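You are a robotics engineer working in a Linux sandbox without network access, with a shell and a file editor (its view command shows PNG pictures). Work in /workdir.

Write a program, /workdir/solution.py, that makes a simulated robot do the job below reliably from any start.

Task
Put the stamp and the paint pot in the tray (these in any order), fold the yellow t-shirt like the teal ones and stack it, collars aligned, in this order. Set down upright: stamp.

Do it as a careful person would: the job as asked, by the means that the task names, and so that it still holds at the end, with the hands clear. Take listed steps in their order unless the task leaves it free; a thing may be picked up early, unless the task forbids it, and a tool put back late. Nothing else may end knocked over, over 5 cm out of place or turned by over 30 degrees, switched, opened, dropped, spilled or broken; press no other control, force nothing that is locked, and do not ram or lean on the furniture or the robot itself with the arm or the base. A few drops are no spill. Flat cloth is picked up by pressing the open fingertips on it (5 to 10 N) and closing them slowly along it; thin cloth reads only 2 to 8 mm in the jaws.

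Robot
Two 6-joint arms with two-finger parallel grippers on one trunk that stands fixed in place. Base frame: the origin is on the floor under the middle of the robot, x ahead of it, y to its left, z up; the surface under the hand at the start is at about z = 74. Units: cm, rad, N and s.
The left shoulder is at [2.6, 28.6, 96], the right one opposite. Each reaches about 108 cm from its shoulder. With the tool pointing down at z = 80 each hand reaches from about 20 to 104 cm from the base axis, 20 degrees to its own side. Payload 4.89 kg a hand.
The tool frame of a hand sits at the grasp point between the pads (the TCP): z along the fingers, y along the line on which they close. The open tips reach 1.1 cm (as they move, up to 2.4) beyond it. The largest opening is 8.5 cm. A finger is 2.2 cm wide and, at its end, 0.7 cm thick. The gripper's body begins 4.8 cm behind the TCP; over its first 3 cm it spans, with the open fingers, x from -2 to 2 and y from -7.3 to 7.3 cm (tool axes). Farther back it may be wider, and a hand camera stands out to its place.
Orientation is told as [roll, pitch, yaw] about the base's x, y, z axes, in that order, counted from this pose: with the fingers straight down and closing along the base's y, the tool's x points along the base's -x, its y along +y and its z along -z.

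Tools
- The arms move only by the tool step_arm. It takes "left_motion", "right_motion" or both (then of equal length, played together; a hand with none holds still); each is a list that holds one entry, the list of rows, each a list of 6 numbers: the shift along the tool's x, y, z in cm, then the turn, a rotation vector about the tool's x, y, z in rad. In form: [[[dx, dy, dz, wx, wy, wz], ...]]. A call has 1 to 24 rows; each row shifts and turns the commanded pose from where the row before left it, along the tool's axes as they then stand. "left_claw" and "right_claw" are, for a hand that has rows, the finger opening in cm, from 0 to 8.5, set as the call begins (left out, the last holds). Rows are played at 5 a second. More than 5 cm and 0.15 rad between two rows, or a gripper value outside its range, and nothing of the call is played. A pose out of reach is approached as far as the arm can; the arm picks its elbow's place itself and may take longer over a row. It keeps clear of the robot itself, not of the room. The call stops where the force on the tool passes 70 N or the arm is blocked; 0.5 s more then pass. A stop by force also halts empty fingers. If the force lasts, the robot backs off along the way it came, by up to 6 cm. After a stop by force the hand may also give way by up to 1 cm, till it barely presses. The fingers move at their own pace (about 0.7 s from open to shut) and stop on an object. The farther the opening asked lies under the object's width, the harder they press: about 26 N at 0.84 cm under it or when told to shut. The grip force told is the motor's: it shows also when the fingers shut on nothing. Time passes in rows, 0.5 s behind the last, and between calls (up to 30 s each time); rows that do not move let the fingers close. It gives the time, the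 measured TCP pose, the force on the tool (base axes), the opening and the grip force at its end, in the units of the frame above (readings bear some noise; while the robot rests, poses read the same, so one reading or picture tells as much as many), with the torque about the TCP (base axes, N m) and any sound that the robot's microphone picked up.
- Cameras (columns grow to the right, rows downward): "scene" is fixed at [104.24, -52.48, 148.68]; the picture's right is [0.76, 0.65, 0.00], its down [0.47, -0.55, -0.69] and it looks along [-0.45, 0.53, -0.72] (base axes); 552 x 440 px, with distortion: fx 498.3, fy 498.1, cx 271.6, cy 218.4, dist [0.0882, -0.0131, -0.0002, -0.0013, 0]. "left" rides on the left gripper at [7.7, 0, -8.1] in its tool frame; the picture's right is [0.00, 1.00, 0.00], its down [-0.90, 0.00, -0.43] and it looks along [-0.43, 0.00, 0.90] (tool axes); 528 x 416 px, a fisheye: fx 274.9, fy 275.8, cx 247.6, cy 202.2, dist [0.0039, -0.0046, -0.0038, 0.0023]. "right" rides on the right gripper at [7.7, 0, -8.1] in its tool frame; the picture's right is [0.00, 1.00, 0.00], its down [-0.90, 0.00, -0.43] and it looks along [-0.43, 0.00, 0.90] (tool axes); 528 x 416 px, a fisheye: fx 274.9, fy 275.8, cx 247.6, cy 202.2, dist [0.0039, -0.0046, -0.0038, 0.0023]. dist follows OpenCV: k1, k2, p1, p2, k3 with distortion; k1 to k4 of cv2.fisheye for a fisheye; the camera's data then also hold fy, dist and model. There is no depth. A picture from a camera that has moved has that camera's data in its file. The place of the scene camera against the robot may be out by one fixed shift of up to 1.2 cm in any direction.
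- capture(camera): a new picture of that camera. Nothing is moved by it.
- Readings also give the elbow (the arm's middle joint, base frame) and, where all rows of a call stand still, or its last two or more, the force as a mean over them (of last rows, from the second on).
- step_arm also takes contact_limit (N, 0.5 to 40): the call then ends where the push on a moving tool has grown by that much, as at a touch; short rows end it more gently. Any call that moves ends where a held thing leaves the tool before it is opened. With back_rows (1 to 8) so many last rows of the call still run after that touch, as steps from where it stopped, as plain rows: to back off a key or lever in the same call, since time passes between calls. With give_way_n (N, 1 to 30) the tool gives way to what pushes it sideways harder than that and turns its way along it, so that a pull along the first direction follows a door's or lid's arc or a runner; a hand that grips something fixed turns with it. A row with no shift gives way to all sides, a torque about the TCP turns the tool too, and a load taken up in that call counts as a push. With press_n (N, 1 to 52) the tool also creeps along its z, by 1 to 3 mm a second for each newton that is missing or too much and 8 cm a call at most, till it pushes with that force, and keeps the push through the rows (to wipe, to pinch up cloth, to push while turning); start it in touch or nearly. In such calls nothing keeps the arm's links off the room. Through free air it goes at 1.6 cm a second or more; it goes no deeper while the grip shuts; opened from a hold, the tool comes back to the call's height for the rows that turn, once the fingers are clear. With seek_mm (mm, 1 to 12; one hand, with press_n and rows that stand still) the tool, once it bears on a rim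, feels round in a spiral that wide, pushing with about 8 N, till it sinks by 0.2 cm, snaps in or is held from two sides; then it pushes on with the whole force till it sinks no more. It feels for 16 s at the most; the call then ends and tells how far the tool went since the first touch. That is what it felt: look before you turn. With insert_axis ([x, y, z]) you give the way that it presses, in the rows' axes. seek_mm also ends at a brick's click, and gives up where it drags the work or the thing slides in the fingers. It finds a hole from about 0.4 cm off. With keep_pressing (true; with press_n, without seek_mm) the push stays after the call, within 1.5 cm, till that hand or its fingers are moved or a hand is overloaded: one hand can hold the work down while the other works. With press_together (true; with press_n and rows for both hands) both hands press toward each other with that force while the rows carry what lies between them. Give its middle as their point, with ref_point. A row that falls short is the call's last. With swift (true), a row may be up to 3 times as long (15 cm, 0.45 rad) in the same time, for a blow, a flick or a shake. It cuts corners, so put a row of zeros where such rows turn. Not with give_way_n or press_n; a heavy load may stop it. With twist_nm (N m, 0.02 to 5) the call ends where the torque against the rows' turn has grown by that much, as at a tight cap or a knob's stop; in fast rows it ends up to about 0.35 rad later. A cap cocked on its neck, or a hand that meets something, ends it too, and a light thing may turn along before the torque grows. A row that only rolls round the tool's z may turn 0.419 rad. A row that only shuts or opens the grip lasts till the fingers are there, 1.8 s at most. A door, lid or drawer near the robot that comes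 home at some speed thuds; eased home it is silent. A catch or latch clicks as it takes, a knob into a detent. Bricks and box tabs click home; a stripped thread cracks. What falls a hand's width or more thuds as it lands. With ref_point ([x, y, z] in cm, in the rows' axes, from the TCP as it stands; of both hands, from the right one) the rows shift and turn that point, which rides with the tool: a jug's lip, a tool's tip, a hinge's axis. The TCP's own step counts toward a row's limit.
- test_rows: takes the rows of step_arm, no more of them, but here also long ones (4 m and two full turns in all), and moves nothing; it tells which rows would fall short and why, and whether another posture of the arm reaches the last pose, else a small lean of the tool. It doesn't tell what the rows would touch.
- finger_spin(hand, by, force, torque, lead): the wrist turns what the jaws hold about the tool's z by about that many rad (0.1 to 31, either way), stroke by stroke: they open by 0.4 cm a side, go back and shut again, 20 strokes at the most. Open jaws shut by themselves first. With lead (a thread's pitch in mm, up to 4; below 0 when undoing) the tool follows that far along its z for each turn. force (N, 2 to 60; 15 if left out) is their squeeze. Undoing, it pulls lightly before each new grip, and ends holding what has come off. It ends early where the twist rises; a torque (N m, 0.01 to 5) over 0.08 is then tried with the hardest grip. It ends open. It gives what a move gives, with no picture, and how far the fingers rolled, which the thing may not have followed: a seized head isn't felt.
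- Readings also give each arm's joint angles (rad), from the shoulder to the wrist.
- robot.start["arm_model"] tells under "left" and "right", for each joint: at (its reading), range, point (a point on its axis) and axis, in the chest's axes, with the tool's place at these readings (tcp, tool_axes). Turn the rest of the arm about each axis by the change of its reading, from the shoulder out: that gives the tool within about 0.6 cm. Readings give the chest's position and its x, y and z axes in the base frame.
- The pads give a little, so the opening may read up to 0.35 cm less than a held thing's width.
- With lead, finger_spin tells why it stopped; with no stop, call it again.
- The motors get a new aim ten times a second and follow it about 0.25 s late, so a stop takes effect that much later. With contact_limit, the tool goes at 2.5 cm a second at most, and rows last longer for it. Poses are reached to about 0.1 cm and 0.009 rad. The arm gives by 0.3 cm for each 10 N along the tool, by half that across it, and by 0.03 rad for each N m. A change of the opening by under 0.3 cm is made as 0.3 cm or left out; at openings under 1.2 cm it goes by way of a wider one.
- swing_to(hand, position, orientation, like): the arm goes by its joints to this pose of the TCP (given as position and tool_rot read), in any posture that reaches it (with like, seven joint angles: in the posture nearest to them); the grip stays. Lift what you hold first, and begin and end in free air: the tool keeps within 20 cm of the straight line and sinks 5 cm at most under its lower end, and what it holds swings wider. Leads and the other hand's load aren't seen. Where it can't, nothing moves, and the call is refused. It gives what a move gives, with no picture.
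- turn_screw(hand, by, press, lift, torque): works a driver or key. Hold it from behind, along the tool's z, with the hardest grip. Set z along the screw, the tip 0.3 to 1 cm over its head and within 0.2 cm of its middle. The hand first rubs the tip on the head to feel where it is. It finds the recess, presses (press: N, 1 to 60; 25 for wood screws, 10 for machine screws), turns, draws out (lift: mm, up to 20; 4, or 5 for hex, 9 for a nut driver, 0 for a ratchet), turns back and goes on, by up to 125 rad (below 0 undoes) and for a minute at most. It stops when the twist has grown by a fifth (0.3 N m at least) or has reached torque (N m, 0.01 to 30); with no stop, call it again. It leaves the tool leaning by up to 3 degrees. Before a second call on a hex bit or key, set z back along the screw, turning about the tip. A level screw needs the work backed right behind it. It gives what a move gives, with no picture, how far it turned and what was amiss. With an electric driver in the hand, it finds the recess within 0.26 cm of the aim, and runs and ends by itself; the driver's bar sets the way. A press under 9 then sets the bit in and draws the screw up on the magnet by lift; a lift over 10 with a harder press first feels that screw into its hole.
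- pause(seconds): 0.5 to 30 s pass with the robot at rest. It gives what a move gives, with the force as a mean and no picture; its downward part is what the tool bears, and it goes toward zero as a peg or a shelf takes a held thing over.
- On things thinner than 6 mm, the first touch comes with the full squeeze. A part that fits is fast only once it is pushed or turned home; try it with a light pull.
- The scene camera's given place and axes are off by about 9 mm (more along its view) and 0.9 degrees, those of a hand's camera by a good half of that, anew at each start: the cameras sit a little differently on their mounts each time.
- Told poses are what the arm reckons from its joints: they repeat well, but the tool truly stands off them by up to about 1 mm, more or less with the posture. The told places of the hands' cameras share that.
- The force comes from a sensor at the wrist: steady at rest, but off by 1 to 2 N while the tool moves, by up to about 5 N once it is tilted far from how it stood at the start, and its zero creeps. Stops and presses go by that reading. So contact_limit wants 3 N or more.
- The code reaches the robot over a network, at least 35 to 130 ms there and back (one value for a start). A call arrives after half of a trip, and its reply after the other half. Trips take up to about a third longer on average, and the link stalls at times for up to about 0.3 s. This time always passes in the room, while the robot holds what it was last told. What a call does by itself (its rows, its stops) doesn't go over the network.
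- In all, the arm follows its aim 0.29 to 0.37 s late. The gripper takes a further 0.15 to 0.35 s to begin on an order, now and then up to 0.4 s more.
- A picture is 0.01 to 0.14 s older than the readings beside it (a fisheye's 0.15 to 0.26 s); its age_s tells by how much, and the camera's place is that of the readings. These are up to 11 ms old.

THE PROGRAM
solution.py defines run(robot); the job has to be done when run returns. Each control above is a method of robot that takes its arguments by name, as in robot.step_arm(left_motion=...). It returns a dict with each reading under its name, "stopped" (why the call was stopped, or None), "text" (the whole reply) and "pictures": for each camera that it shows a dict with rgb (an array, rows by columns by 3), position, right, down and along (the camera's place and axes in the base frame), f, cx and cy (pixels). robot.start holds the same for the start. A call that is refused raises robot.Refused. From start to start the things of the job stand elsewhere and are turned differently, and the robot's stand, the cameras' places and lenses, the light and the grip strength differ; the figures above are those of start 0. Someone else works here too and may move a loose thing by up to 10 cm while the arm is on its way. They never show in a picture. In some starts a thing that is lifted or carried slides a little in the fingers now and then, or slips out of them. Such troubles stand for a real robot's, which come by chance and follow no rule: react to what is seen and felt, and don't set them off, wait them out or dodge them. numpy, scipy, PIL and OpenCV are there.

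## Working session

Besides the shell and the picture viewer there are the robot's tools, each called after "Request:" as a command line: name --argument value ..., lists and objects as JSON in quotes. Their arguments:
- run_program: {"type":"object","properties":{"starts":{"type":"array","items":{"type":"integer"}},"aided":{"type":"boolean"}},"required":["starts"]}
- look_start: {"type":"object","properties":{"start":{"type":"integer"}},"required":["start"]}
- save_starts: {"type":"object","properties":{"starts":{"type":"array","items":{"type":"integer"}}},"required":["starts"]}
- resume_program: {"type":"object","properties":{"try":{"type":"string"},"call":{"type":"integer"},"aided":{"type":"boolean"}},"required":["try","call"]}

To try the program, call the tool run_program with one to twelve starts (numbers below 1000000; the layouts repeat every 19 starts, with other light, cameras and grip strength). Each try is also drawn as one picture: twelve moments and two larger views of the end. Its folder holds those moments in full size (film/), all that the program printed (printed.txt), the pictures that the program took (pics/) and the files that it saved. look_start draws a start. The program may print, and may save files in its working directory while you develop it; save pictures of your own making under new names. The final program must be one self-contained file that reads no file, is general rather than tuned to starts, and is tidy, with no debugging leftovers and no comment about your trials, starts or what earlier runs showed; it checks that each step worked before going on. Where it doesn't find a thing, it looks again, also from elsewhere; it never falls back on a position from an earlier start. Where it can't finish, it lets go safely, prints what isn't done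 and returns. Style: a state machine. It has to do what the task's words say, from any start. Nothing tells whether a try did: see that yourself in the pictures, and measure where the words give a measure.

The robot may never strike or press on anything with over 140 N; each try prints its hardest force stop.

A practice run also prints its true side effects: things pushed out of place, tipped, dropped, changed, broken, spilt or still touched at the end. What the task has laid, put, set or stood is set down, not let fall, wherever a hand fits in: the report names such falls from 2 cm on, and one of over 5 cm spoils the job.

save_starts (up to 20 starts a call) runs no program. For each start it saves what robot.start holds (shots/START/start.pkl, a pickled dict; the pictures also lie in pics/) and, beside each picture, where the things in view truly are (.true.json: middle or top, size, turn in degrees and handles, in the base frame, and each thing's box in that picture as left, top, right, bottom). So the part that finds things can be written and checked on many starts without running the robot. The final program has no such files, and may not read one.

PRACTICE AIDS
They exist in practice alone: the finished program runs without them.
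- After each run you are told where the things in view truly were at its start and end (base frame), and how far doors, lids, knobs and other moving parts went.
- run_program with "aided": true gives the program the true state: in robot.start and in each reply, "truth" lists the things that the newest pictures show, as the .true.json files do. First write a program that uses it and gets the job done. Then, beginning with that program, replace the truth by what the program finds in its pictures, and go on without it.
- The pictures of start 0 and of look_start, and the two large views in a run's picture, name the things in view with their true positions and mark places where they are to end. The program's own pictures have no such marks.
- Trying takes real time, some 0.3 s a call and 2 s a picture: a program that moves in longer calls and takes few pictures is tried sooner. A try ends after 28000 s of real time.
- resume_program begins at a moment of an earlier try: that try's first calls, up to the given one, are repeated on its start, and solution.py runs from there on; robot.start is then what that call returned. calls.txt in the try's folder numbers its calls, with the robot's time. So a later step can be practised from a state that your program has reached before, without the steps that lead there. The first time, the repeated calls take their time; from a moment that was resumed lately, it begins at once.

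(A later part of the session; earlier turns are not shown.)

```bash
cd /workdir && cat src/6_job.py | sed -n 420,790p
```

```text
        raise Setback(f"the {hand} hand cannot get at the cloth at {grip.place.round()}")

    def pinch(self, grips, headings, opening=4.0):
        """Pinch cloth with these hands; one that comes up empty tries again farther in."""
        arms, leans = self.arms, dict.fromkeys(HANDS, 0.0)
        places = {hand: grips[hand].place if hand in grips else arms.aim[hand].point[:2] for hand in HANDS}
        near, clearance, arm = crossing(places)
        staggered = abs(places["left"][0] - places["right"][0]) > 6
        if staggered and clearance < 17 and (len(grips) == 2 or arms.holds(OTHER[near])):
            headings, leans[near] = {**headings, near: arm - 1.15 * SIDE[near]}, 0.4
        for attempt in range(3):
            poses = {hand: self.pinch_pose(hand, Grip(place + 0.8 * attempt * inward, inward), headings[hand], leans[hand],
                                           opening + attempt / 2) for hand, (place, inward) in grips.items()}
            if attempt:
                arms.stay(grips, opening + attempt / 2)
                arms.move({hand: [arms.aim[hand].point + 3 * UP, Pose(pose.point + 3 * UP, pose.axes), pose]
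                           for hand, pose in poses.items()})
            else:
                self.travel({hand: eased(pose) for hand, pose in poses.items()}, opening)
            arms.stay(grips, rows=3, press_n=7)
            arms.stay(grips, 0, press_n=7)
            grips = {hand: grip for hand, grip in grips.items() if not arms.pinches(hand)}
            if not grips:
                return
        raise Setback("the fingers do not get hold of the cloth")

    def carry(self, ways, **options):
        """Move hands of which some hold cloth, and see that they still do."""
        holding = [hand for hand in HANDS if self.arms.pinches(hand)]
        self.arms.move(ways, **options)
        if not all(map(self.arms.pinches, holding)):
            raise Setback("the cloth slipped out")

    def release(self, brushes, opening=3.0):
        """Open the fingers and brush on a little, which flattens the ridge that they pinched up."""
        self.arms.stay(brushes, opening)
        ways = {}
        for hand, brush in brushes.items():
            point, axes = self.arms.aim[hand]
            ways[hand] = [within_reach(hand, point + at(brush, 0.6) - back * axes[:, 2], axes) for back in (0, 4)]
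        self.arms.move(ways, step=2)

    def shift_shirt(self):
        """Take the shirt by its middle, off the pile if it lies there, and lay it down between pile and tray."""
        cloth = self.see_cloth((self.edge + 24, (self.middle + self.pile.origin[1]) / 2), z=TABLE + 3)
        grip = cloth.grip(partial(cloth.grid.read, cloth.depth))
        if grip is None:
            raise Setback("no part of the shirt is within reach")
        hand = "left" if grip.place[1] > 0 else "right"
        self.pinch({hand: grip}, {hand: 0.0})
        self.carry({hand: [free_pose(hand, self.arms.aim[hand].point + 12 * UP)]})
        self.middle = np.clip((self.pile.corners()[:, 1].max() + self.tray.corners()[:, 1].min()) / 2, 0, 15)
        self.let_go()
        return "make_room"

    def gather(self):
        """Take a tip of the shirt, then twice the tip that trails farthest from it, and lay it out."""
        cloth = self.see_cloth((self.edge + 24, self.middle - 6), z=TABLE + 1.5)
        centre = cloth.points.mean(0)

        def merit(places):
            reachable = places[:, 0] < np.array([max(farthest(hand, y) for hand in HANDS) - 3 for y in places[:, 1]])
            crowding = np.maximum(0, 7 - np.minimum(self.pile.outside(places), self.tray.outside(places)))
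            return np.where(reachable, length(places - centre) - 2 * crowding, -np.inf)

        grip = cloth.grip(merit, 1.6)
        if grip is None:
            raise Setback("no part of the shirt is within reach")
        hand = "left" if grip.place[1] > 0 else "right"
        self.pinch({hand: grip}, {hand: 0.0})
        self.take_trailing_tip(OTHER[hand])
        self.arms.stay([hand], 6.0)
        self.take_trailing_tip(hand)
        self.tips = None
        return self.lay_out({hand: 0.0 for hand in HANDS})

    def take_trailing_tip(self, hand):
        """Let the shirt hang from the other hand, draw it out over the table, and pinch the tip that trails."""
        holder = OTHER[hand]
        foot = np.array([self.edge + 11, self.middle])
        way = [at((self.arms.aim[holder].point[:2] + foot) / 2, TABLE + 28), at(foot, TABLE + 56)]
        for aside, height in ((16, 22), (22, 12)):
            above = foot + (22, aside * SIDE[holder])
            self.carry({holder: [free_pose(holder, point) for point in (*way, at(above, TABLE + height))],
                        hand: [self.parking(hand, self.middle + 6 * SIDE[hand])]})
            cloth = Cloth(self.look(hand, foot + (0, 8 * SIDE[hand]), 15, 42), self.table, CLOTH_LEVEL)
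            grip = cloth.grip(lambda p: np.where((p - above) @ (foot - above) > 0, length(p - above), -np.inf), 1.4)
            if grip and can_hold({holder: above, hand: grip.place}):
                return self.pinch({hand: grip}, {hand: 0.0})
            way = []
        raise Setback("no tip of the shirt trails far enough from the hand")

    def lay_out(self, headings):
        """Hang the shirt from both hands, stretch it, and draw it over the table's edge till it lies."""
        arms, edge = self.arms, self.edge
        span = length(np.subtract(*TIPS[list(self.tips)])) if self.tips else 58
        half = min(length(arms.aim["left"].point - arms.aim["right"].point) / 2 - 1.5, span / 2 - 3.5, 21)

        def abreast(stations, half):
            return {hand: [free_pose(hand, (x, self.middle + SIDE[hand] * half, z), headings[hand])
                           for x, z in stations] for hand in HANDS}

        start = np.mean([arms.aim[hand].point[0] for hand in HANDS])
        ways = abreast([((start + edge + 12) / 2, TABLE + 26), (edge + 7, TABLE + 50)], half)
        self.carry({hand: [arms.aim[hand].point - 4 * arms.aim[hand].axes[:, 2], *ways[hand]] for hand in HANDS})
        self.carry({hand: [arms.aim[hand].point + (0, SIDE[hand] * (span / 2 + 1 - half), 0)] for hand in HANDS},
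                   step=1, contact_limit=3)
        half = (arms.aim["left"].point[1] - arms.aim["right"].point[1]) / 2 - 0.9
        reach = min(farthest(hand, self.middle + SIDE[hand] * half) for hand in HANDS)
        if self.tips == BY_HEM:
            end = min(reach - 3, edge + SHIRT_LENGTH + 2)
        elif self.tips == BY_SLEEVES:
            end = min(reach - 1, edge + 43)
        else:  # a tip that is let go here is to be taken again
            end = min(reach - 1, np.clip(reach - 5, edge + 34, edge + 39))
        beside = [(end, self.middle + side * half) for side in (1, -1)]
        low = TABLE + (3.3 if min(self.pile.outside(beside).min(), self.tray.outside(beside).min()) > 3.5 else 6.5)
        self.carry(abreast([(edge - 10, TABLE + 46), (edge - 10, TABLE + 14), (edge + 12, TABLE + 9),
                            (end - 1, low + 1.7), (end, low)], half))
        self.laid_from = [arms.aim[hand].point[:2] for hand in HANDS]
        self.release({hand: np.array([1.0, SIDE[hand]]) for hand in HANDS}, 2.5)
        return "inspect"

    def inspect(self):
        """Recognise how the shirt lies, and choose the two tips that bring it nearest to flat and face down."""
        cloth = self.see_cloth((self.edge + 22, self.middle))
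        drape, match = recognise(cloth, *self.laid_from)
        if match < 0.82:
            return "gather"
        drape = drape.right_way_up(cloth, self.tips)
        held = drape.held_tips()
        by_hem = held == dict(zip(BY_HEM, (0, 1)))
        if by_hem and match > 0.86 and cloth.lies_flat():
            self.body, self.side_folds = None, 0
            return "fold_sides"
        grips = drape.grips(cloth)
        choices = [tips for tips in LAYS_TO_GO if set(tips) <= set(grips) and tuple(held.get(tip) for tip in tips) != (0, 1)
                   and can_hold({hand: grips[tip].place for hand, tip in zip(HANDS, tips)})]
        if not choices:
            return "gather"
        self.tips = min(choices, key=lambda tips: LAYS_TO_GO[tips] + 0.5 * held.keys().isdisjoint(tips))
        self.grips = {hand: grips[tip] for hand, tip in zip(HANDS, self.tips)}
        return "lay_again"

    def lay_again(self):
        """Pinch the two chosen tips and lay the shirt out from them."""
        line = bearing(self.grips["left"].place - self.grips["right"].place)
        self.pinch(self.grips, {hand: easy_heading(hand, line) for hand in HANDS})
        swing = wrap(np.pi / 2 - line)
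        return self.lay_out({hand: np.clip(wrap(heading_of(self.arms.aim[hand].axes)) + swing, -1.7, 1.7) for hand in HANDS})

    # ------------------------------------------------------------ folding

    def slide(self, cloth, way):
        """Slide the shirt along its middle line under the open fingertips, pressing as far ahead as they reach."""
        arms, frame = self.arms, self.body
        reach = min(farthest(hand, self.middle + 9 * SIDE[hand]) for hand in HANDS) - 1.5 - frame.origin[0]
        along = min(reach - max(way, 0), SHIRT_LENGTH - 9) if way > 0 else self.edge + 2.5 - way - frame.origin[0]
        sides = dict(zip(HANDS[::-1], cloth.sides(frame, [along])[0]))
        poses = {hand: level_pose(hand, at(frame.world((along + max(way, 0), SIDE[hand] * max(8, abs(sides[hand]) - 4))),
                                           TABLE + PINCH_HEIGHT), frame.angle) for hand in HANDS}
        if None in poses.values():
            raise Setback("the shirt is out of reach")
        self.travel({hand: [Pose(point - at(max(way, 0) * frame.axes[0], 0), axes)] for hand, (point, axes) in poses.items()}, 3.0)
        arms.stay(HANDS, rows=5, press_n=7)
        arms.move({hand: [arms.aim[hand].point + at(way * frame.axes[0], -0.1)] for hand in HANDS}, step=1)
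        arms.move({hand: [arms.aim[hand].point - 3 * arms.aim[hand].axes[:, 2]] for hand in HANDS}, 4.0, step=1)

    def fold_in(self, hand, grip, crease):
        """Turn the cloth at a grip over the line that runs at `crease` beside the shirt's middle line."""
        frame = self.body
        along, across = frame.local(grip.place) * (1, SIDE[hand])
        distance = max(2 * (across - crease), across - crease + 3)
        goal = frame.world((along - 0.03 * distance, SIDE[hand] * (across - distance)))
        goal[0] = min(goal[0], farthest(hand, goal[1]) + 1)
        self.pinch({hand: grip}, {hand: frame.angle})
        start = self.arms.aim[hand]
        way = arc(start.point + 0.5 * UP, at(goal, TABLE + 3.5), min(0.7 * abs(across - crease) + 1.5, 9.0))
        self.carry({hand: [free_pose(hand, point, heading_of(start.axes)) for point in way]}, step=3)
        self.release({hand: -SIDE[hand] * frame.axes[1]})

    def fold_sides(self):
        """Narrow the shirt to the pile's width, sleeves first, sliding it to where each fold can be made."""
        cloth = self.see_cloth((self.edge + 25, self.middle))
        frame = self.body = cloth.from_hem(self.body or cloth.body_frame(WAIST))
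        crease = FOLDED[1] / 2 - 0.2
        self.side_folds += 1
        if self.side_folds > 9:
            raise Setback("the sides of the shirt do not stay folded")
        sleeves = cloth.flaps(frame, -9, 21, crease, 0.0)
        corners = cloth.flaps(frame, 38, 60, crease, 0.35)
        overhang = self.edge - frame.origin[0]
        spare = min(farthest(hand, self.middle + 17 * SIDE[hand]) for hand in HANDS) + 3.5 - frame.origin[0] - SHIRT_LENGTH
        too_far = max((grip.place[0] - farthest(hand, grip.place[1]) for hand, grip in corners.items()), default=0)
        if sleeves and min(overhang - 2, spare) > 2:
            self.slide(cloth, min(overhang + 1.5, spare))
        elif not sleeves and too_far > 0.5:
            self.slide(cloth, -too_far - 2)
        elif sleeves or corners:
            for hand, grip in (sleeves or corners).items():
                self.fold_in(hand, grip, crease + (0.25 if sleeves else 1.0))
        elif overhang > 0.5:
            self.slide(cloth, min(overhang + 1.5, 14))
        else:
            return "fold_half"
        return "fold_sides"

    def fold_half(self):
        """Take the strip by its shoulders, draw it taut, and lay the shoulders over on the hem."""
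        arms = self.arms
        cloth = self.see_cloth((self.edge + 25, self.middle))
        frame = cloth.body_frame(np.arange(8, 44, 2.0))
        headings = {hand: frame.angle - SIDE[hand] * np.pi / 2 for hand in HANDS}
        local = frame.local(cloth.points)
        collar = np.percentile(local[:, 0], 0.3)
        creases = cloth.sides(frame, collar + np.arange(4, 7.1, 1.0)).mean(0)
        half = min(np.ptp(creases), FOLDED[1]) / 2 - SHOULDER_INSET
        grips = {}
        for hand in HANDS:
            across = creases.mean() + half * SIDE[hand]
            rim = np.percentile(local[np.abs(local[:, 1] - across) < 1, 0], 0.5)
            grips[hand] = Grip(frame.world((max(rim + 1.3, self.edge + 2.4 - frame.origin[0]), across)), frame.axes[0])
        self.pinch(grips, headings, 3.9)
        drawn = Frame(frame.world((self.edge + 28 - SHIRT_LENGTH - frame.origin[0], 0)), frame.angle)
        starts = {hand: drawn.world((frame.local(arms.aim[hand].point[:2])[0] + 1.7, (half + 0.5) * SIDE[hand]))
                  for hand in HANDS}

        landing = SHIRT_LENGTH + 1.3 * collar + 2.6 - np.mean([drawn.local(start)[0] for start in starts.values()])

        def way_over(hand, strip):
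            end = strip.world((landing, (half + 0.5) * SIDE[hand]))
            return [free_pose(hand, point, headings[hand])
                    for point in arc(at(starts[hand], TABLE + 4.5), at(end, TABLE + 4.3), 15, 8)]

        self.carry({hand: [arms.aim[hand].point + at(-2 * frame.axes[0], 2), at(starts[hand], TABLE + 4.5),
                           *way_over(hand, drawn)[:4]] for hand in HANDS}, step=3.5, rest=2)
        stations = np.arange(35, 44.1, 1.5)
        sides = [Cloth(self.view(hand), self.table, CLOTH_LEVEL).sides(drawn, stations)[:, i]
                 for i, hand in enumerate(HANDS[::-1])]
        drift = np.clip(np.mean(sides), -4, 4)  # uneven grips let the drawn strip swing aside
        print("   drift", np.round(sides, 1).tolist(), cloth.sides(frame, stations).T.round(1).tolist())
        strip = Frame(drawn.world((0, -0.1 * drift)), drawn.angle + drift / 36)
        self.carry({hand: way_over(hand, strip)[4:] for hand in HANDS}, step=3.5)
        self.release({hand: 3 * strip.axes[0] for hand in HANDS})
        return "check_packet"

    # ------------------------------------------------------------ stacking

    def see_packet(self, centre, surface, angle):
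        """Measure the folded shirt; tells whether it is neat, print up and of the pile's size."""
        cloth = self.see_cloth(centre, 18, 45, surface + 1.5)
        if not cloth.face_up or Box.around(cloth.points).size.max() > 33:
            self.packet = None
            return False
        packet, stray = cloth.packet(angle)
        along, across = packet.local(cloth.print.mean(0))
        roundness = np.sqrt(np.linalg.eigvalsh(np.cov(cloth.print.T))[0]) / PRINT_SPREAD  # wrinkles narrow the print
        faults = (np.abs(packet.size - FOLDED).max() / 1.9, stray / 1.3, (1 - cloth.area / packet.size.prod()) / 0.05,
                  abs(across) / 1.5, (PRINT[0] - (packet.size[0] / 2 - along)) / 1.8, (1 - roundness) / 0.15)
        print("   packet", packet.origin, packet.size, round(np.degrees(packet.angle)), "size/stray/fill/centre/collar", np.round(faults, 2).tolist())
        # the more often it has been folded, and once it has passed, the less it takes to pass
        leeway = max(1.0, 0.7 + 0.1 * self.visits["fold_half"]) + 0.15 * (self.packet is not None)
        self.packet = packet if max(faults) < leeway else None
        return self.packet is not None

    def check_packet(self):
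        return "fetch_pile" if self.see_packet((self.edge + 17, self.middle), TABLE, 0.0) else "make_room"

    def fetch_pile(self):
        """Push the pile toward the middle till both hands reach it."""
        pile = self.see_pile()
        goal = self.pile_in_reach()
        print("   pile", pile.origin, np.degrees(pile.angle).round(), "goal", goal.origin, np.degrees(goal.angle).round())
        if length(goal.origin - pile.origin) < 0.5:
            return "stack"
        self.pile_home = self.pile_home or pile
        self.push_pile(goal)
        return "fetch_pile"

    def scoop(self, hands, surface, inset):
        """Press down astride the folded shirt's sides, and gather all its layers between the fingers."""
        arms, packet = self.arms, self.packet
        for lean in np.arange(0, 0.66, 0.05):
            poses = {hand: side_hold(hand, packet, (HOLD - packet.size[0] / 2, SIDE[hand] * (packet.size[1] / 2 - inset)),
                                     surface - TABLE + 1.5, lean, 0.25) for hand in HANDS}
            if all(reaches(hand, *pose) for hand, pose in poses.items()):
                break
        self.travel({hand: eased(poses[hand]) for hand in hands}, 4.1 + inset)
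        arms.stay(hands, rows=3, press_n=7)
        arms.move({hand: [arms.aim[hand].point - at(SIDE[hand] * packet.axes[1], 0)] for hand in hands}, 2.4,
                  step=0.25, press_n=7)
        arms.stay(hands, rows=3, press_n=7)
        arms.stay(hands, 0, press_n=7)

    def stack(self):
        """Scoop up both sides of the folded shirt below its shoulders, and unroll it on the pile, fold first."""
        arms, pile = self.arms, self.pile
        on_pile = pile.outside(self.packet.origin) < 0
        surface = PILE_TOP if on_pile else TABLE
        if not self.see_packet(self.packet.origin, surface, self.packet.angle):
            return "shift_shirt" if on_pile else "make_room"
        packet = self.packet
        self.scoop(HANDS, surface, 0.9)
        thin = [hand for hand in HANDS if arms.gap(hand) < 0.56]
        if thin:  # the top layer was missed
            self.release({hand: SIDE[hand] * 1.5 * packet.axes[1] for hand in thin}, 2.5)
            self.scoop(thin, surface, 1.7)
        if not all(map(arms.pinches, HANDS)):
            raise Setback("the fingers do not get hold of the folded shirt")
        places = {hand: packet.local((pose.point + FINGERTIPS * pose.axes[:, 2])[:2]) for hand, pose in arms.aim.items()}
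        self.carry({hand: [side_hold(hand, frame, places[hand] + (forward, 0), height)
                           for frame, way in ((packet, LIFT), (pile, UNROLL)) for forward, height in way]
                    for hand in HANDS}, step=3)
        arms.stay(HANDS, 2.5)
        arms.move({hand: [arms.aim[hand].point + at(aside * SIDE[hand] * pile.axes[1], up) for aside, up in ((2, 0.3), (3, 4))]
                   for hand in HANDS}, step=1.5)
        return "check_stack"

    def check_stack(self):
        """Measure the shirt against the pile's edges."""
        pile = self.pile
        if not self.see_packet(pile.origin, PILE_TOP, pile.angle):
            return "shift_shirt"
        packet = self.packet
        misses = pile.local(packet.corners()) - pile.local(pile.corners())
        print("   misses", misses.round(1).tolist())
        if np.abs(misses).max() > 2.2:
            return "stack"
        self.stacked = True
        if self.pile_home is not None:  # from here on the pile is known by the shirt on it
            self.pile_home = Frame(self.pile_home.world(pile.local(packet.origin)), self.pile_home.angle)
        return "return_tray"

    # ------------------------------------------------------------ putting things back

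    def return_tray(self):
        """Push the tray back to where it stood."""
        self.shirt_left = True
        if self.tray_home is not None:
            shift = self.tray_home - self.see_tray().origin
            if length(shift) > 2.5:
                way = max([*self.tray.axes, *-self.tray.axes], key=lambda axis: axis @ shift)
                self.push_tray(way * (way @ shift))
                return "return_tray"
        self.tray_home = None
        return "return_pile"

    def return_pile(self):
        """Push the pile back to where it stood."""
        home, pile = self.pile_home, self.pile
        if home is not None:
            if self.stacked:
                seen = Box.around(self.see_cloth(pile.origin, 19, 46, PILE_TOP + 1.5).points, pile.angle)
                self.pile = pile = Box(seen.origin, seen.angle, pile.size)
            else:
                pile = self.see_pile()
            print("   pile", pile.origin, np.degrees(pile.angle).round(), "home", home.origin, np.degrees(home.angle).round())
            shift = home.origin - pile.origin
            if length(shift) > 2.2 or abs(wrap(home.angle - pile.angle)) > 0.3:
                self.push_pile(home)
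                return "return_pile"
        self.pile_home = None
        return "check_tray"


def run(robot):
    Job(robot).run()
```

```bash
cd /workdir && cat src/4_shirt.py src/5_arms.py
```

```text
# ---------------------------------------------------------------- recognising the shirt

# The flat shirt seen from its back, as (distance from the collar, distance from the middle line).
HALF_OUTLINE = np.array([(1.2, 0), (0, 5.7), (5.2, 17.2), (12.5, 25), (19.5, 20), (18.5, 16.9), (47.3, 17.2)])
OUTLINE = np.vstack([HALF_OUTLINE, HALF_OUTLINE[:0:-1] * (1, -1)])
SHIRT_LENGTH = HALF_OUTLINE[-1, 0]
PRINT = np.array([16.0, 0.0])
PRINT_SPREAD = 2.95  # the standard deviation of its flowers, in any direction
FOLDED = np.array([24.2, 21.5])  # such a shirt as it lies on the pile
WAIST = np.arange(29, 43, 2.0)  # stations at which only the body's sides show
# Its four tips in their order round it, two of the sleeves and two of the hem, and the way out at each.
TIPS = np.array([(12.5, 25), (12.5, -25), (47.3, -17.2), (47.3, 17.2)])
TIP_WAYS = np.array([(0.1, 1), (0.1, -1), (0.707, -0.707), (0.707, 0.707)])
# Laid out from BY_HEM (the tips in the left and the right hand), the shirt is flat and face down.
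# From any other two tips it takes so many more lays, since the arms cannot cross.
BY_HEM, BY_SLEEVES = (3, 2), (0, 1)
LAYS_TO_GO = {BY_HEM: 0, BY_SLEEVES: 1, (0, 2): 2, (3, 1): 2, (1, 2): 3, (2, 1): 3, (0, 3): 3, (3, 0): 3,
              (2, 0): 4, (1, 3): 4, (1, 0): 5, (2, 3): 5}
Grip = namedtuple("Grip", "place inward")  # a place to pinch, and the way from there into the cloth


class Cloth:
    """The yellow shirt as one picture shows it on the level plane at z."""

    def __init__(self, view, table, z):
        self.grid = grid = Grid(table.corners().min(0) - (6, 0), table.corners().max(0), 0.2)
        self.seen = view.sees(grid, z)
        yellow = grid.smooth(view.plan("yellow", grid, z), cv2.MORPH_OPEN, 0.4)
        self.mask = largest(grid.smooth(yellow, cv2.MORPH_CLOSE, 0.6))
        self.points = grid.xy[self.mask]
        self.area = len(self.points) * grid.step ** 2
        self.depth = grid.depth(self.mask)
        self.on_table = table.outside(grid.xy) < -1.6
        self.print = grid.xy[print_cells(view, grid, z, self.mask)]
        self.face_up = len(self.print) * grid.step ** 2 > 9
        self.whole = not (grid.smooth(self.mask, cv2.MORPH_DILATE, 0.8) & self.on_table & ~self.seen).any()

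    def grip(self, merit, inset=1.3):
        """The place on the table, far enough within the outline, that has the highest merit."""
        places = self.grid.xy[(self.depth >= inset) & self.on_table]
        merits = merit(places) if len(places) else np.array([-np.inf])
        if merits.max() == -np.inf:
            return None
        place = places[merits > merits.max() - 0.15].mean(0)
        return Grip(place, unit(self.points[length(self.points - place) < 5].mean(0) - place))

    def corner(self, near, outward, radius=7.0):
        """The grip that lies farthest outward within a radius of a point."""
        return self.grip(lambda p: np.where(length(p - near) < radius, p @ outward, -np.inf))

    def sides(self, frame, stations):
        """The right and the left edge at stations along a frame's axis."""
        local = frame.local(self.points)
        bands = [local[np.abs(local[:, 0] - station) < 0.6, 1] for station in stations]
        if min(map(len, bands)) == 0:
            raise Setback("the shirt does not lie as expected")
        return np.array([(band.min(), band.max()) for band in bands])

    def body_frame(self, stations):
        """The frame of a shirt that lies hem away: along its middle line, counted from the collar."""
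        frame = Frame((self.points[:, 0].max() - SHIRT_LENGTH, self.points[:, 1].mean()), 0.0)
        for _ in range(2):
            slope, offset = np.polyfit(stations, self.sides(frame, stations).mean(1), 1)
            frame = self.from_hem(Frame(frame.world((0, offset)), frame.angle + np.arctan(slope)))
        return frame

    def from_hem(self, frame):
        """The frame, shifted along its axis to begin a shirt's length before the hem."""
        hem = np.percentile(frame.local(self.points)[:, 0], 98) + 0.4
        return Frame(frame.world((hem - SHIRT_LENGTH, 0)), frame.angle)

    def lies_flat(self):
        """Whether a shirt that lies hem away has its full width and length, and both sleeves out."""
        frame = self.body_frame(WAIST)
        widths = np.diff(self.sides(frame, WAIST))
        along, across = frame.local(self.points).T
        armpits = [along[(side * across > 19) & (along < 32)].max(initial=-9) for side in (1, -1)]
        print("   flat", widths.min().round(1), widths.max().round(1), np.round(armpits, 1), np.degrees(frame.angle).round())
        return widths.min() > 31.5 and widths.max() < 36.5 and min(armpits) > 14 and np.mean(armpits) < 22.5

    def flaps(self, frame, start, end, crease, slant):
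        """By hand, grips on what sticks out beyond the creases in a stretch of the shirt that is too wide."""
        along, across = frame.local(self.points).T
        across = across[(along > start) & (along < end)]
        if len(across) == 0:
            raise Setback("the shirt does not lie as expected")

        def merit(side, places):
            local = frame.local(places)
            return np.where((local[:, 0] > start) & (local[:, 0] < end), local @ (slant, side), -np.inf)

        wide = [hand for hand in HANDS if (SIDE[hand] * across).max() > crease + 1.2 and np.ptp(across) > 2 * crease + 2.4]
        return {hand: grip for hand in wide if (grip := self.grip(partial(merit, SIDE[hand]), 1.15))}

    def packet(self, near):
        """The box of the folded shirt, squared to its sides and its fold, and how far these stray from it."""
        stations = np.arange(-8, 8.1, 1.0)
        frame = Box.around(self.points, near)
        for _ in range(2):
            fold = self.sides(Frame(frame.origin, frame.angle + np.pi / 2), stations)[:, 1]
            slopes = np.polyfit(stations, np.c_[self.sides(frame, stations), fold], 1)[0]
            frame = Frame(frame.origin, frame.angle + slopes.mean())
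        sides = self.sides(frame, np.arange(-10, 8.1, 1.0))
        fold = -self.sides(Frame(frame.origin, frame.angle + np.pi / 2), stations)[:, 1]
        low = np.array([np.median(fold), np.median(sides[:, 0])])
        high = np.array([np.percentile(frame.local(self.points)[:, 0], 99.5), np.median(sides[:, 1])])
        box = Box(frame.world((low + high) / 2), frame.angle, high - low)
        dent = np.abs(np.r_[fold - low[0], sides[:, 0] - low[1], sides[:, 1] - high[1]]).max()
        return box, max(box.outside(self.points).max(), 0.6 * dent)


def spaced(polygon, step):
    """Points round a polygon, its corners among them."""
    edges = zip(polygon, np.roll(polygon, -1, axis=0))
    return np.vstack([np.linspace(a, b, max(1, round(length(b - a) / step)), endpoint=False) for a, b in edges])


class Drape:
    """The shirt, doubled along the line between two held points of its outline and laid out in a frame."""

    RIM = spaced(OUTLINE, 1.5)

    def __init__(self, left, right, frame):
        self.held, self.frame = np.array([left, right]), frame
        self.crease = Frame((left + right) / 2, bearing(right - left) - np.pi / 2)

    def place(self, points):
        local = self.crease.local(points)
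        return self.frame.world(np.stack([np.abs(local[..., 0]), local[..., 1]], -1))

    def halves(self):
        local = self.crease.local(self.RIM)
        return [self.frame.world(np.c_[np.maximum(sign * local[:, 0], 0), local[:, 1]]) for sign in (1, -1)]

    def overlap(self, point):
        """How far within the other half a point of the shirt comes to lie; below zero if it is clear of it."""
        opposite = self.crease.world(self.crease.local(point) * (-1, 1))
        return cv2.pointPolygonTest(OUTLINE.astype(np.float32), tuple(map(float, opposite)), True)

    def right_way_up(self, cloth, tips):
        """This drape or its twin with the other face up: as the print tells, or else the tips that were held."""
        shows_print = (self.frame.local(cloth.print)[:, 0] > 3).sum() * cloth.grid.step ** 2 > 1.0
        if tips is not None and not shows_print and self.overlap(PRINT) > -3:
            keep = self.held[:, 1] @ TIPS[list(tips), 1] > 0
        else:
            keep = shows_print == (self.crease.local(PRINT)[0] < 0)
        return self if keep else Drape(*self.held * (1, -1), self.frame)

    def held_tips(self):
        """For each tip by which the shirt was held, or nearly so, the number of that hand."""
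        distances = length(TIPS[:, None] - self.held)
        return {tip: row.argmin() for tip, row in enumerate(distances) if row.min() < (11.5 if tip in BY_SLEEVES else 7.5)}

    def grips(self, cloth):
        """Grips on the tips that lie on the table with no other cloth."""
        found = {tip: cloth.corner(self.place(self.held[hand]), np.array([-0.5, 1.74 * hand - 0.87]) @ self.frame.axes)
                 for tip, hand in self.held_tips().items()}
        for tip, (point, way) in enumerate(zip(TIPS, TIP_WAYS)):
            if tip in found or self.overlap(point - 1.5 * way) > -1.0:
                continue
            place = self.place(point)
            outward = unit(self.place(point + way) - place)
            grip = cloth.corner(place, outward) or (cloth.corner(place, outward, 10.0) if tip in BY_SLEEVES else None)
            if grip is None or any(length(grip.place - other.place) < 9 for other in found.values() if other):
                continue
            overhangs = tip in BY_SLEEVES and not cloth.grid.read(cloth.on_table, grip.place + outward)
            if overhangs or cloth.grid.read(cloth.depth, grip.place + 2.5 * outward) < 0.5:
                found[tip] = grip
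        return {tip: grip for tip, grip in found.items() if grip}


def recognise(cloth, left, right):
    """The drape that best explains the cloth laid down from these two places, and how well it does."""
    middle = (left + right) / 2
    grid = Grid(middle - (58, 42), middle + (10, 42), 0.7)
    usable = cloth.grid.read(cloth.seen & cloth.on_table, grid.xy)
    shown = cloth.grid.read(cloth.mask, grid.xy) & usable

    def drape(pair, shift):
        return Drape(*pair, Frame(middle + (2, 0) + shift[:2], bearing(right - left) - np.pi / 2 + shift[2] / 30))

    def mismatch(shift, pair):
        model = drape(pair, shift)
        shape = grid.fill(*model.halves()) & usable
        astray = max(0, length(model.place(PRINT) - cloth.print.mean(0)) - 6) if len(cloth.print) > 50 else 0
        return 1 - np.count_nonzero(shape & shown) / max(1, np.count_nonzero(shape | shown)) + 0.01 * astray

    holds = spaced(OUTLINE, 3.5)
    pairs = [(a, b) for a in holds for b in holds
             if a[1] + b[1] >= 0 and -5 < length(a - b) - length(left - right) < 8]
    pairs.sort(key=lambda pair: mismatch(np.zeros(3), pair))
    simplex = np.vstack([np.zeros(3), 1.5 * np.eye(3)])
    fits = [(minimize(mismatch, np.zeros(3), (pair,), "Nelder-Mead",
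                      options=dict(initial_simplex=simplex, maxfev=50)), pair) for pair in pairs[:36]]
    if not fits:
        raise Setback("the shirt was not held by two far points")
    fit, pair = min(fits, key=lambda entry: entry[0].fun)
    return drape(pair, fit.x), 1 - fit.fun


# ---------------------------------------------------------------- moving the arms

Pose = namedtuple("Pose", "point axes")
OPEN = 8.5
CLEAR = TABLE + 15  # empty hands travel at least this high
CAMERA = np.array([7.7, 0.0, -8.1])
FINGERTIPS = 2.2  # how far the nearly shut fingers reach beyond the TCP


def tool_axes(heading=0.0, lean=0.0, tilt=0.0):
    """Fingers that lean toward the heading, tilt to its left, and close across it."""
    return turn(heading * UP) @ turn([tilt, 0, 0]) @ turn([0, -lean, 0]) @ FINGERS_DOWN


def heading_of(axes):
    return bearing(axes[:, 1]) - np.pi / 2


def shoulder(hand):
    return np.array([6.0, 42.0 * SIDE[hand], 96.0])


def outward(hand, point):
    """The bearing in which a lean gains the most reach."""
    return bearing(point[:2] - shoulder(hand)[:2]) + 0.15 * SIDE[hand]


def farthest(hand, y):
    """The largest x at which a hand can work on the table at this y."""
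    return shoulder(hand)[0] + np.sqrt(max(0.0, 102.5 ** 2 - (y - shoulder(hand)[1]) ** 2))


def reaches(hand, point, axes):
    """Whether upper arm and forearm span the way to the first wrist joint of this pose."""
    wrist = point - 24.2 * axes[:, 2] - shoulder(hand)
    forward = at(direction(bearing(wrist) + SIDE[hand] * np.arcsin(min(1.0, 13.4 / length(wrist[:2])))), 0)
    joint = wrist - 10.0 * unit(np.cross(axes[:, 2], np.cross(UP, forward)))
    return np.hypot(joint @ forward, joint[2]) < 80.6


def within_reach(hand, point, axes):
    """The pose at this point, tipped outward from these axes as far as the reach needs."""
    point = np.asarray(point, float)
    pivot = at(direction(outward(hand, point) - np.pi / 2), 0)
    for tip in np.arange(0, 1.4, 0.03):
        if reaches(hand, point, turn(tip * pivot) @ axes):
            return Pose(point, turn(tip * pivot) @ axes)
    raise Setback(f"{point.round()} is out of the {hand} hand's reach")


def free_pose(hand, point, heading=0.0, lean=0.0):
    return within_reach(hand, point, tool_axes(heading, lean))


def level_pose(hand, point, heading, lean=0.0):
    """A pose whose fingers close level, as near the heading as the reach allows; None if there is none."""
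    for share in np.linspace(0, 1, 6):
        for more in np.arange(lean, 0.45 + 0.2 * share, 0.03):
            axes = tool_axes(heading + share * (outward(hand, point) - heading), more)
            if reaches(hand, point, axes):
                return Pose(point, axes)
    return None


def easy_heading(hand, heading):
    """Of the two headings that close along the same line, the one that suits this arm."""
    return wrap(heading + 0.4 * SIDE[hand], np.pi) - 0.4 * SIDE[hand]


def lookout(hand, centre, radius, height):
    """The pose nearest to overhead from which the camera sees a disc of the table past the fingers."""
    offsets = [(back, aside) for back in range(0, 52, 3) for aside in range(0, 52, 3)]
    for back, aside in sorted(offsets, key=lambda offset: np.hypot(*offset)):
        near, far = np.arctan2([back - radius, back + radius], height)
        axes = tool_axes(0.0, (near + far) / 2 - 0.12)
        point = at(centre + np.array([-back, SIDE[hand] * aside]), TABLE + height) - axes @ CAMERA
        if far - near < 0.8 and reaches(hand, point, axes):
            return Pose(point, axes)
    raise Setback(f"the {hand} camera cannot be brought over {np.round(centre)}")


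def eased(pose):
    """A way that comes down on a pose in short steps."""
    return [Pose(pose.point - back * pose.axes[:, 2], pose.axes) for back in (3.6, 2.4, 1.2, 0.0)]


def arc(start, end, height, count=6):
    """Points of a half ellipse from start (left out) to end."""
    angles = np.linspace(0, np.pi, count + 1)[1:, None]
    return start + (end - start) * (1 - np.cos(angles)) / 2 + height * np.sin(angles) * UP


def crossing(places):
    """The hand whose place is nearer the robot, its distance from the other's arm, and that arm's bearing."""
    near, far = sorted(HANDS, key=lambda hand: places[hand][0])
    arm = Frame(places[far], bearing(places[far] - shoulder(far)[:2]))
    return near, SIDE[near] * arm.local(places[near])[1], arm.angle


def can_hold(places):
    """Whether both hands can pinch at their places, the nearer one clear of the other's arm."""
    return (crossing(places)[1] > 7 and length(places["left"] - places["right"]) > 20
            and all(place[0] < farthest(hand, place[1]) + 1.8 for hand, place in places.items()))


def fingertips_at(point, axes):
    return Pose(point - FINGERTIPS * axes[:, 2], axes)


def side_hold(hand, frame, place, height, lean=0.65, tilt=0.55):
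    """The pose, slanted forward and inward, that has the fingertips at a place of a frame."""
    return fingertips_at(at(frame.world(place), TABLE + height), tool_axes(frame.angle, lean, -SIDE[hand] * tilt))


class Arms:
    """Both arms, moved along poses of the base frame."""

    def __init__(self, robot):
        self.robot, self.reading = robot, robot.start
        self.aim = {hand: self.pose(hand) for hand in HANDS}
        self.opening = {hand: self.gap(hand) for hand in HANDS}

    def pose(self, hand):
        axes = Rotation.from_euler("xyz", self.reading[hand + "_tool_rot"]).as_matrix() @ FINGERS_DOWN
        return Pose(np.array(self.reading[hand + "_position"], float), axes)

    def gap(self, hand):
        return self.reading[hand + "_finger_gap"]

    def holds(self, hand):
        return self.opening[hand] == 0 and self.gap(hand) > 0.08

    def pinches(self, hand):
        return self.holds(hand) and self.gap(hand) < 1.4

    def picture(self, hand):
        return self.robot.capture(camera=hand)["pictures"][hand]

    def move(self, ways, opening=None, step=4.7, rest=0, **options):
        """Move hands together through their lists of poses; a bare point keeps the hand's axes.
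        `opening` is for all of these hands or a dict by hand. Tells whether a contact limit ended it."""
        paths = {hand: [self.aim[hand]] for hand in ways}
        for leg in range(max(map(len, ways.values()))):
            legs = {}
            for hand, way in ways.items():
                start = paths[hand][-1]
                goal = way[leg] if leg < len(way) else start
                goal = goal if isinstance(goal, Pose) else Pose(np.asarray(goal, float), start.axes)
                legs[hand] = start, goal.point - start.point, Rotation.from_matrix(start.axes.T @ goal.axes).as_rotvec()
            count = int(np.ceil(max(max(length(shift) / step, length(spin) / 0.14) for _, shift, spin in legs.values())
                                - 0.01))
            for hand, (start, shift, spin) in legs.items():
                paths[hand] += [Pose(start.point + shift * i / count, start.axes @ turn(spin * i / count))
                                for i in range(1, count + 1)]
        for path in paths.values():
            path += [path[-1]] * max(rest, len(path) == 1)
        if opening is not None:
            self.opening.update(opening if isinstance(opening, dict) else dict.fromkeys(ways, opening))
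        rows = len(next(iter(paths.values()))) - 1
        return any(self.play({hand: path[i:i + 25] for hand, path in paths.items()}, options)
                   for i in range(0, rows, 24))

    def play(self, paths, options):
        orders = {}
        for hand, path in paths.items():
            rows = [[*(a.axes.T @ (b.point - a.point)), *Rotation.from_matrix(a.axes.T @ b.axes).as_rotvec()]
                    for a, b in zip(path, path[1:])]
            orders[hand + "_motion"] = [np.array(rows).tolist()]
            orders[hand + "_claw"] = float(np.clip(self.opening[hand], 0, OPEN))
        self.reading = self.robot.step_arm(**orders, **options)
        stopped = self.reading["stopped"]
        short = [hand for hand, path in paths.items() if length(self.pose(hand).point - path[-1].point) > 1.5]
        for hand, path in paths.items():
            self.aim[hand] = self.pose(hand) if stopped or short or "press_n" in options else path[-1]
        if stopped and "contact_limit" not in options:
            raise Setback(f"a move was stopped: {stopped}")
        if short and not stopped and "press_n" not in options:
            raise Setback(f"the {short[0]} hand fell short of its goal")
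        return bool(stopped)

    def stay(self, hands, opening=None, rows=1, **options):
        return self.move({hand: [self.aim[hand]] for hand in hands}, opening, rest=rows, **options)

    def overhead(self, hand, *goals):
        """A way for an empty hand: up out of the things, across, and down to its goals."""
        way = []
        for point, axes in (self.aim[hand], goals[0]):
            back = -axes[:, 2] / max(0.5, -axes[2, 2]) if axes[:2, 2] @ (point - shoulder(hand))[:2] > 0 else UP
            way.append(within_reach(hand, point + back * (CLEAR - point[2]), axes) if point[2] < CLEAR else Pose(point, axes))
        return way + list(goals)
```

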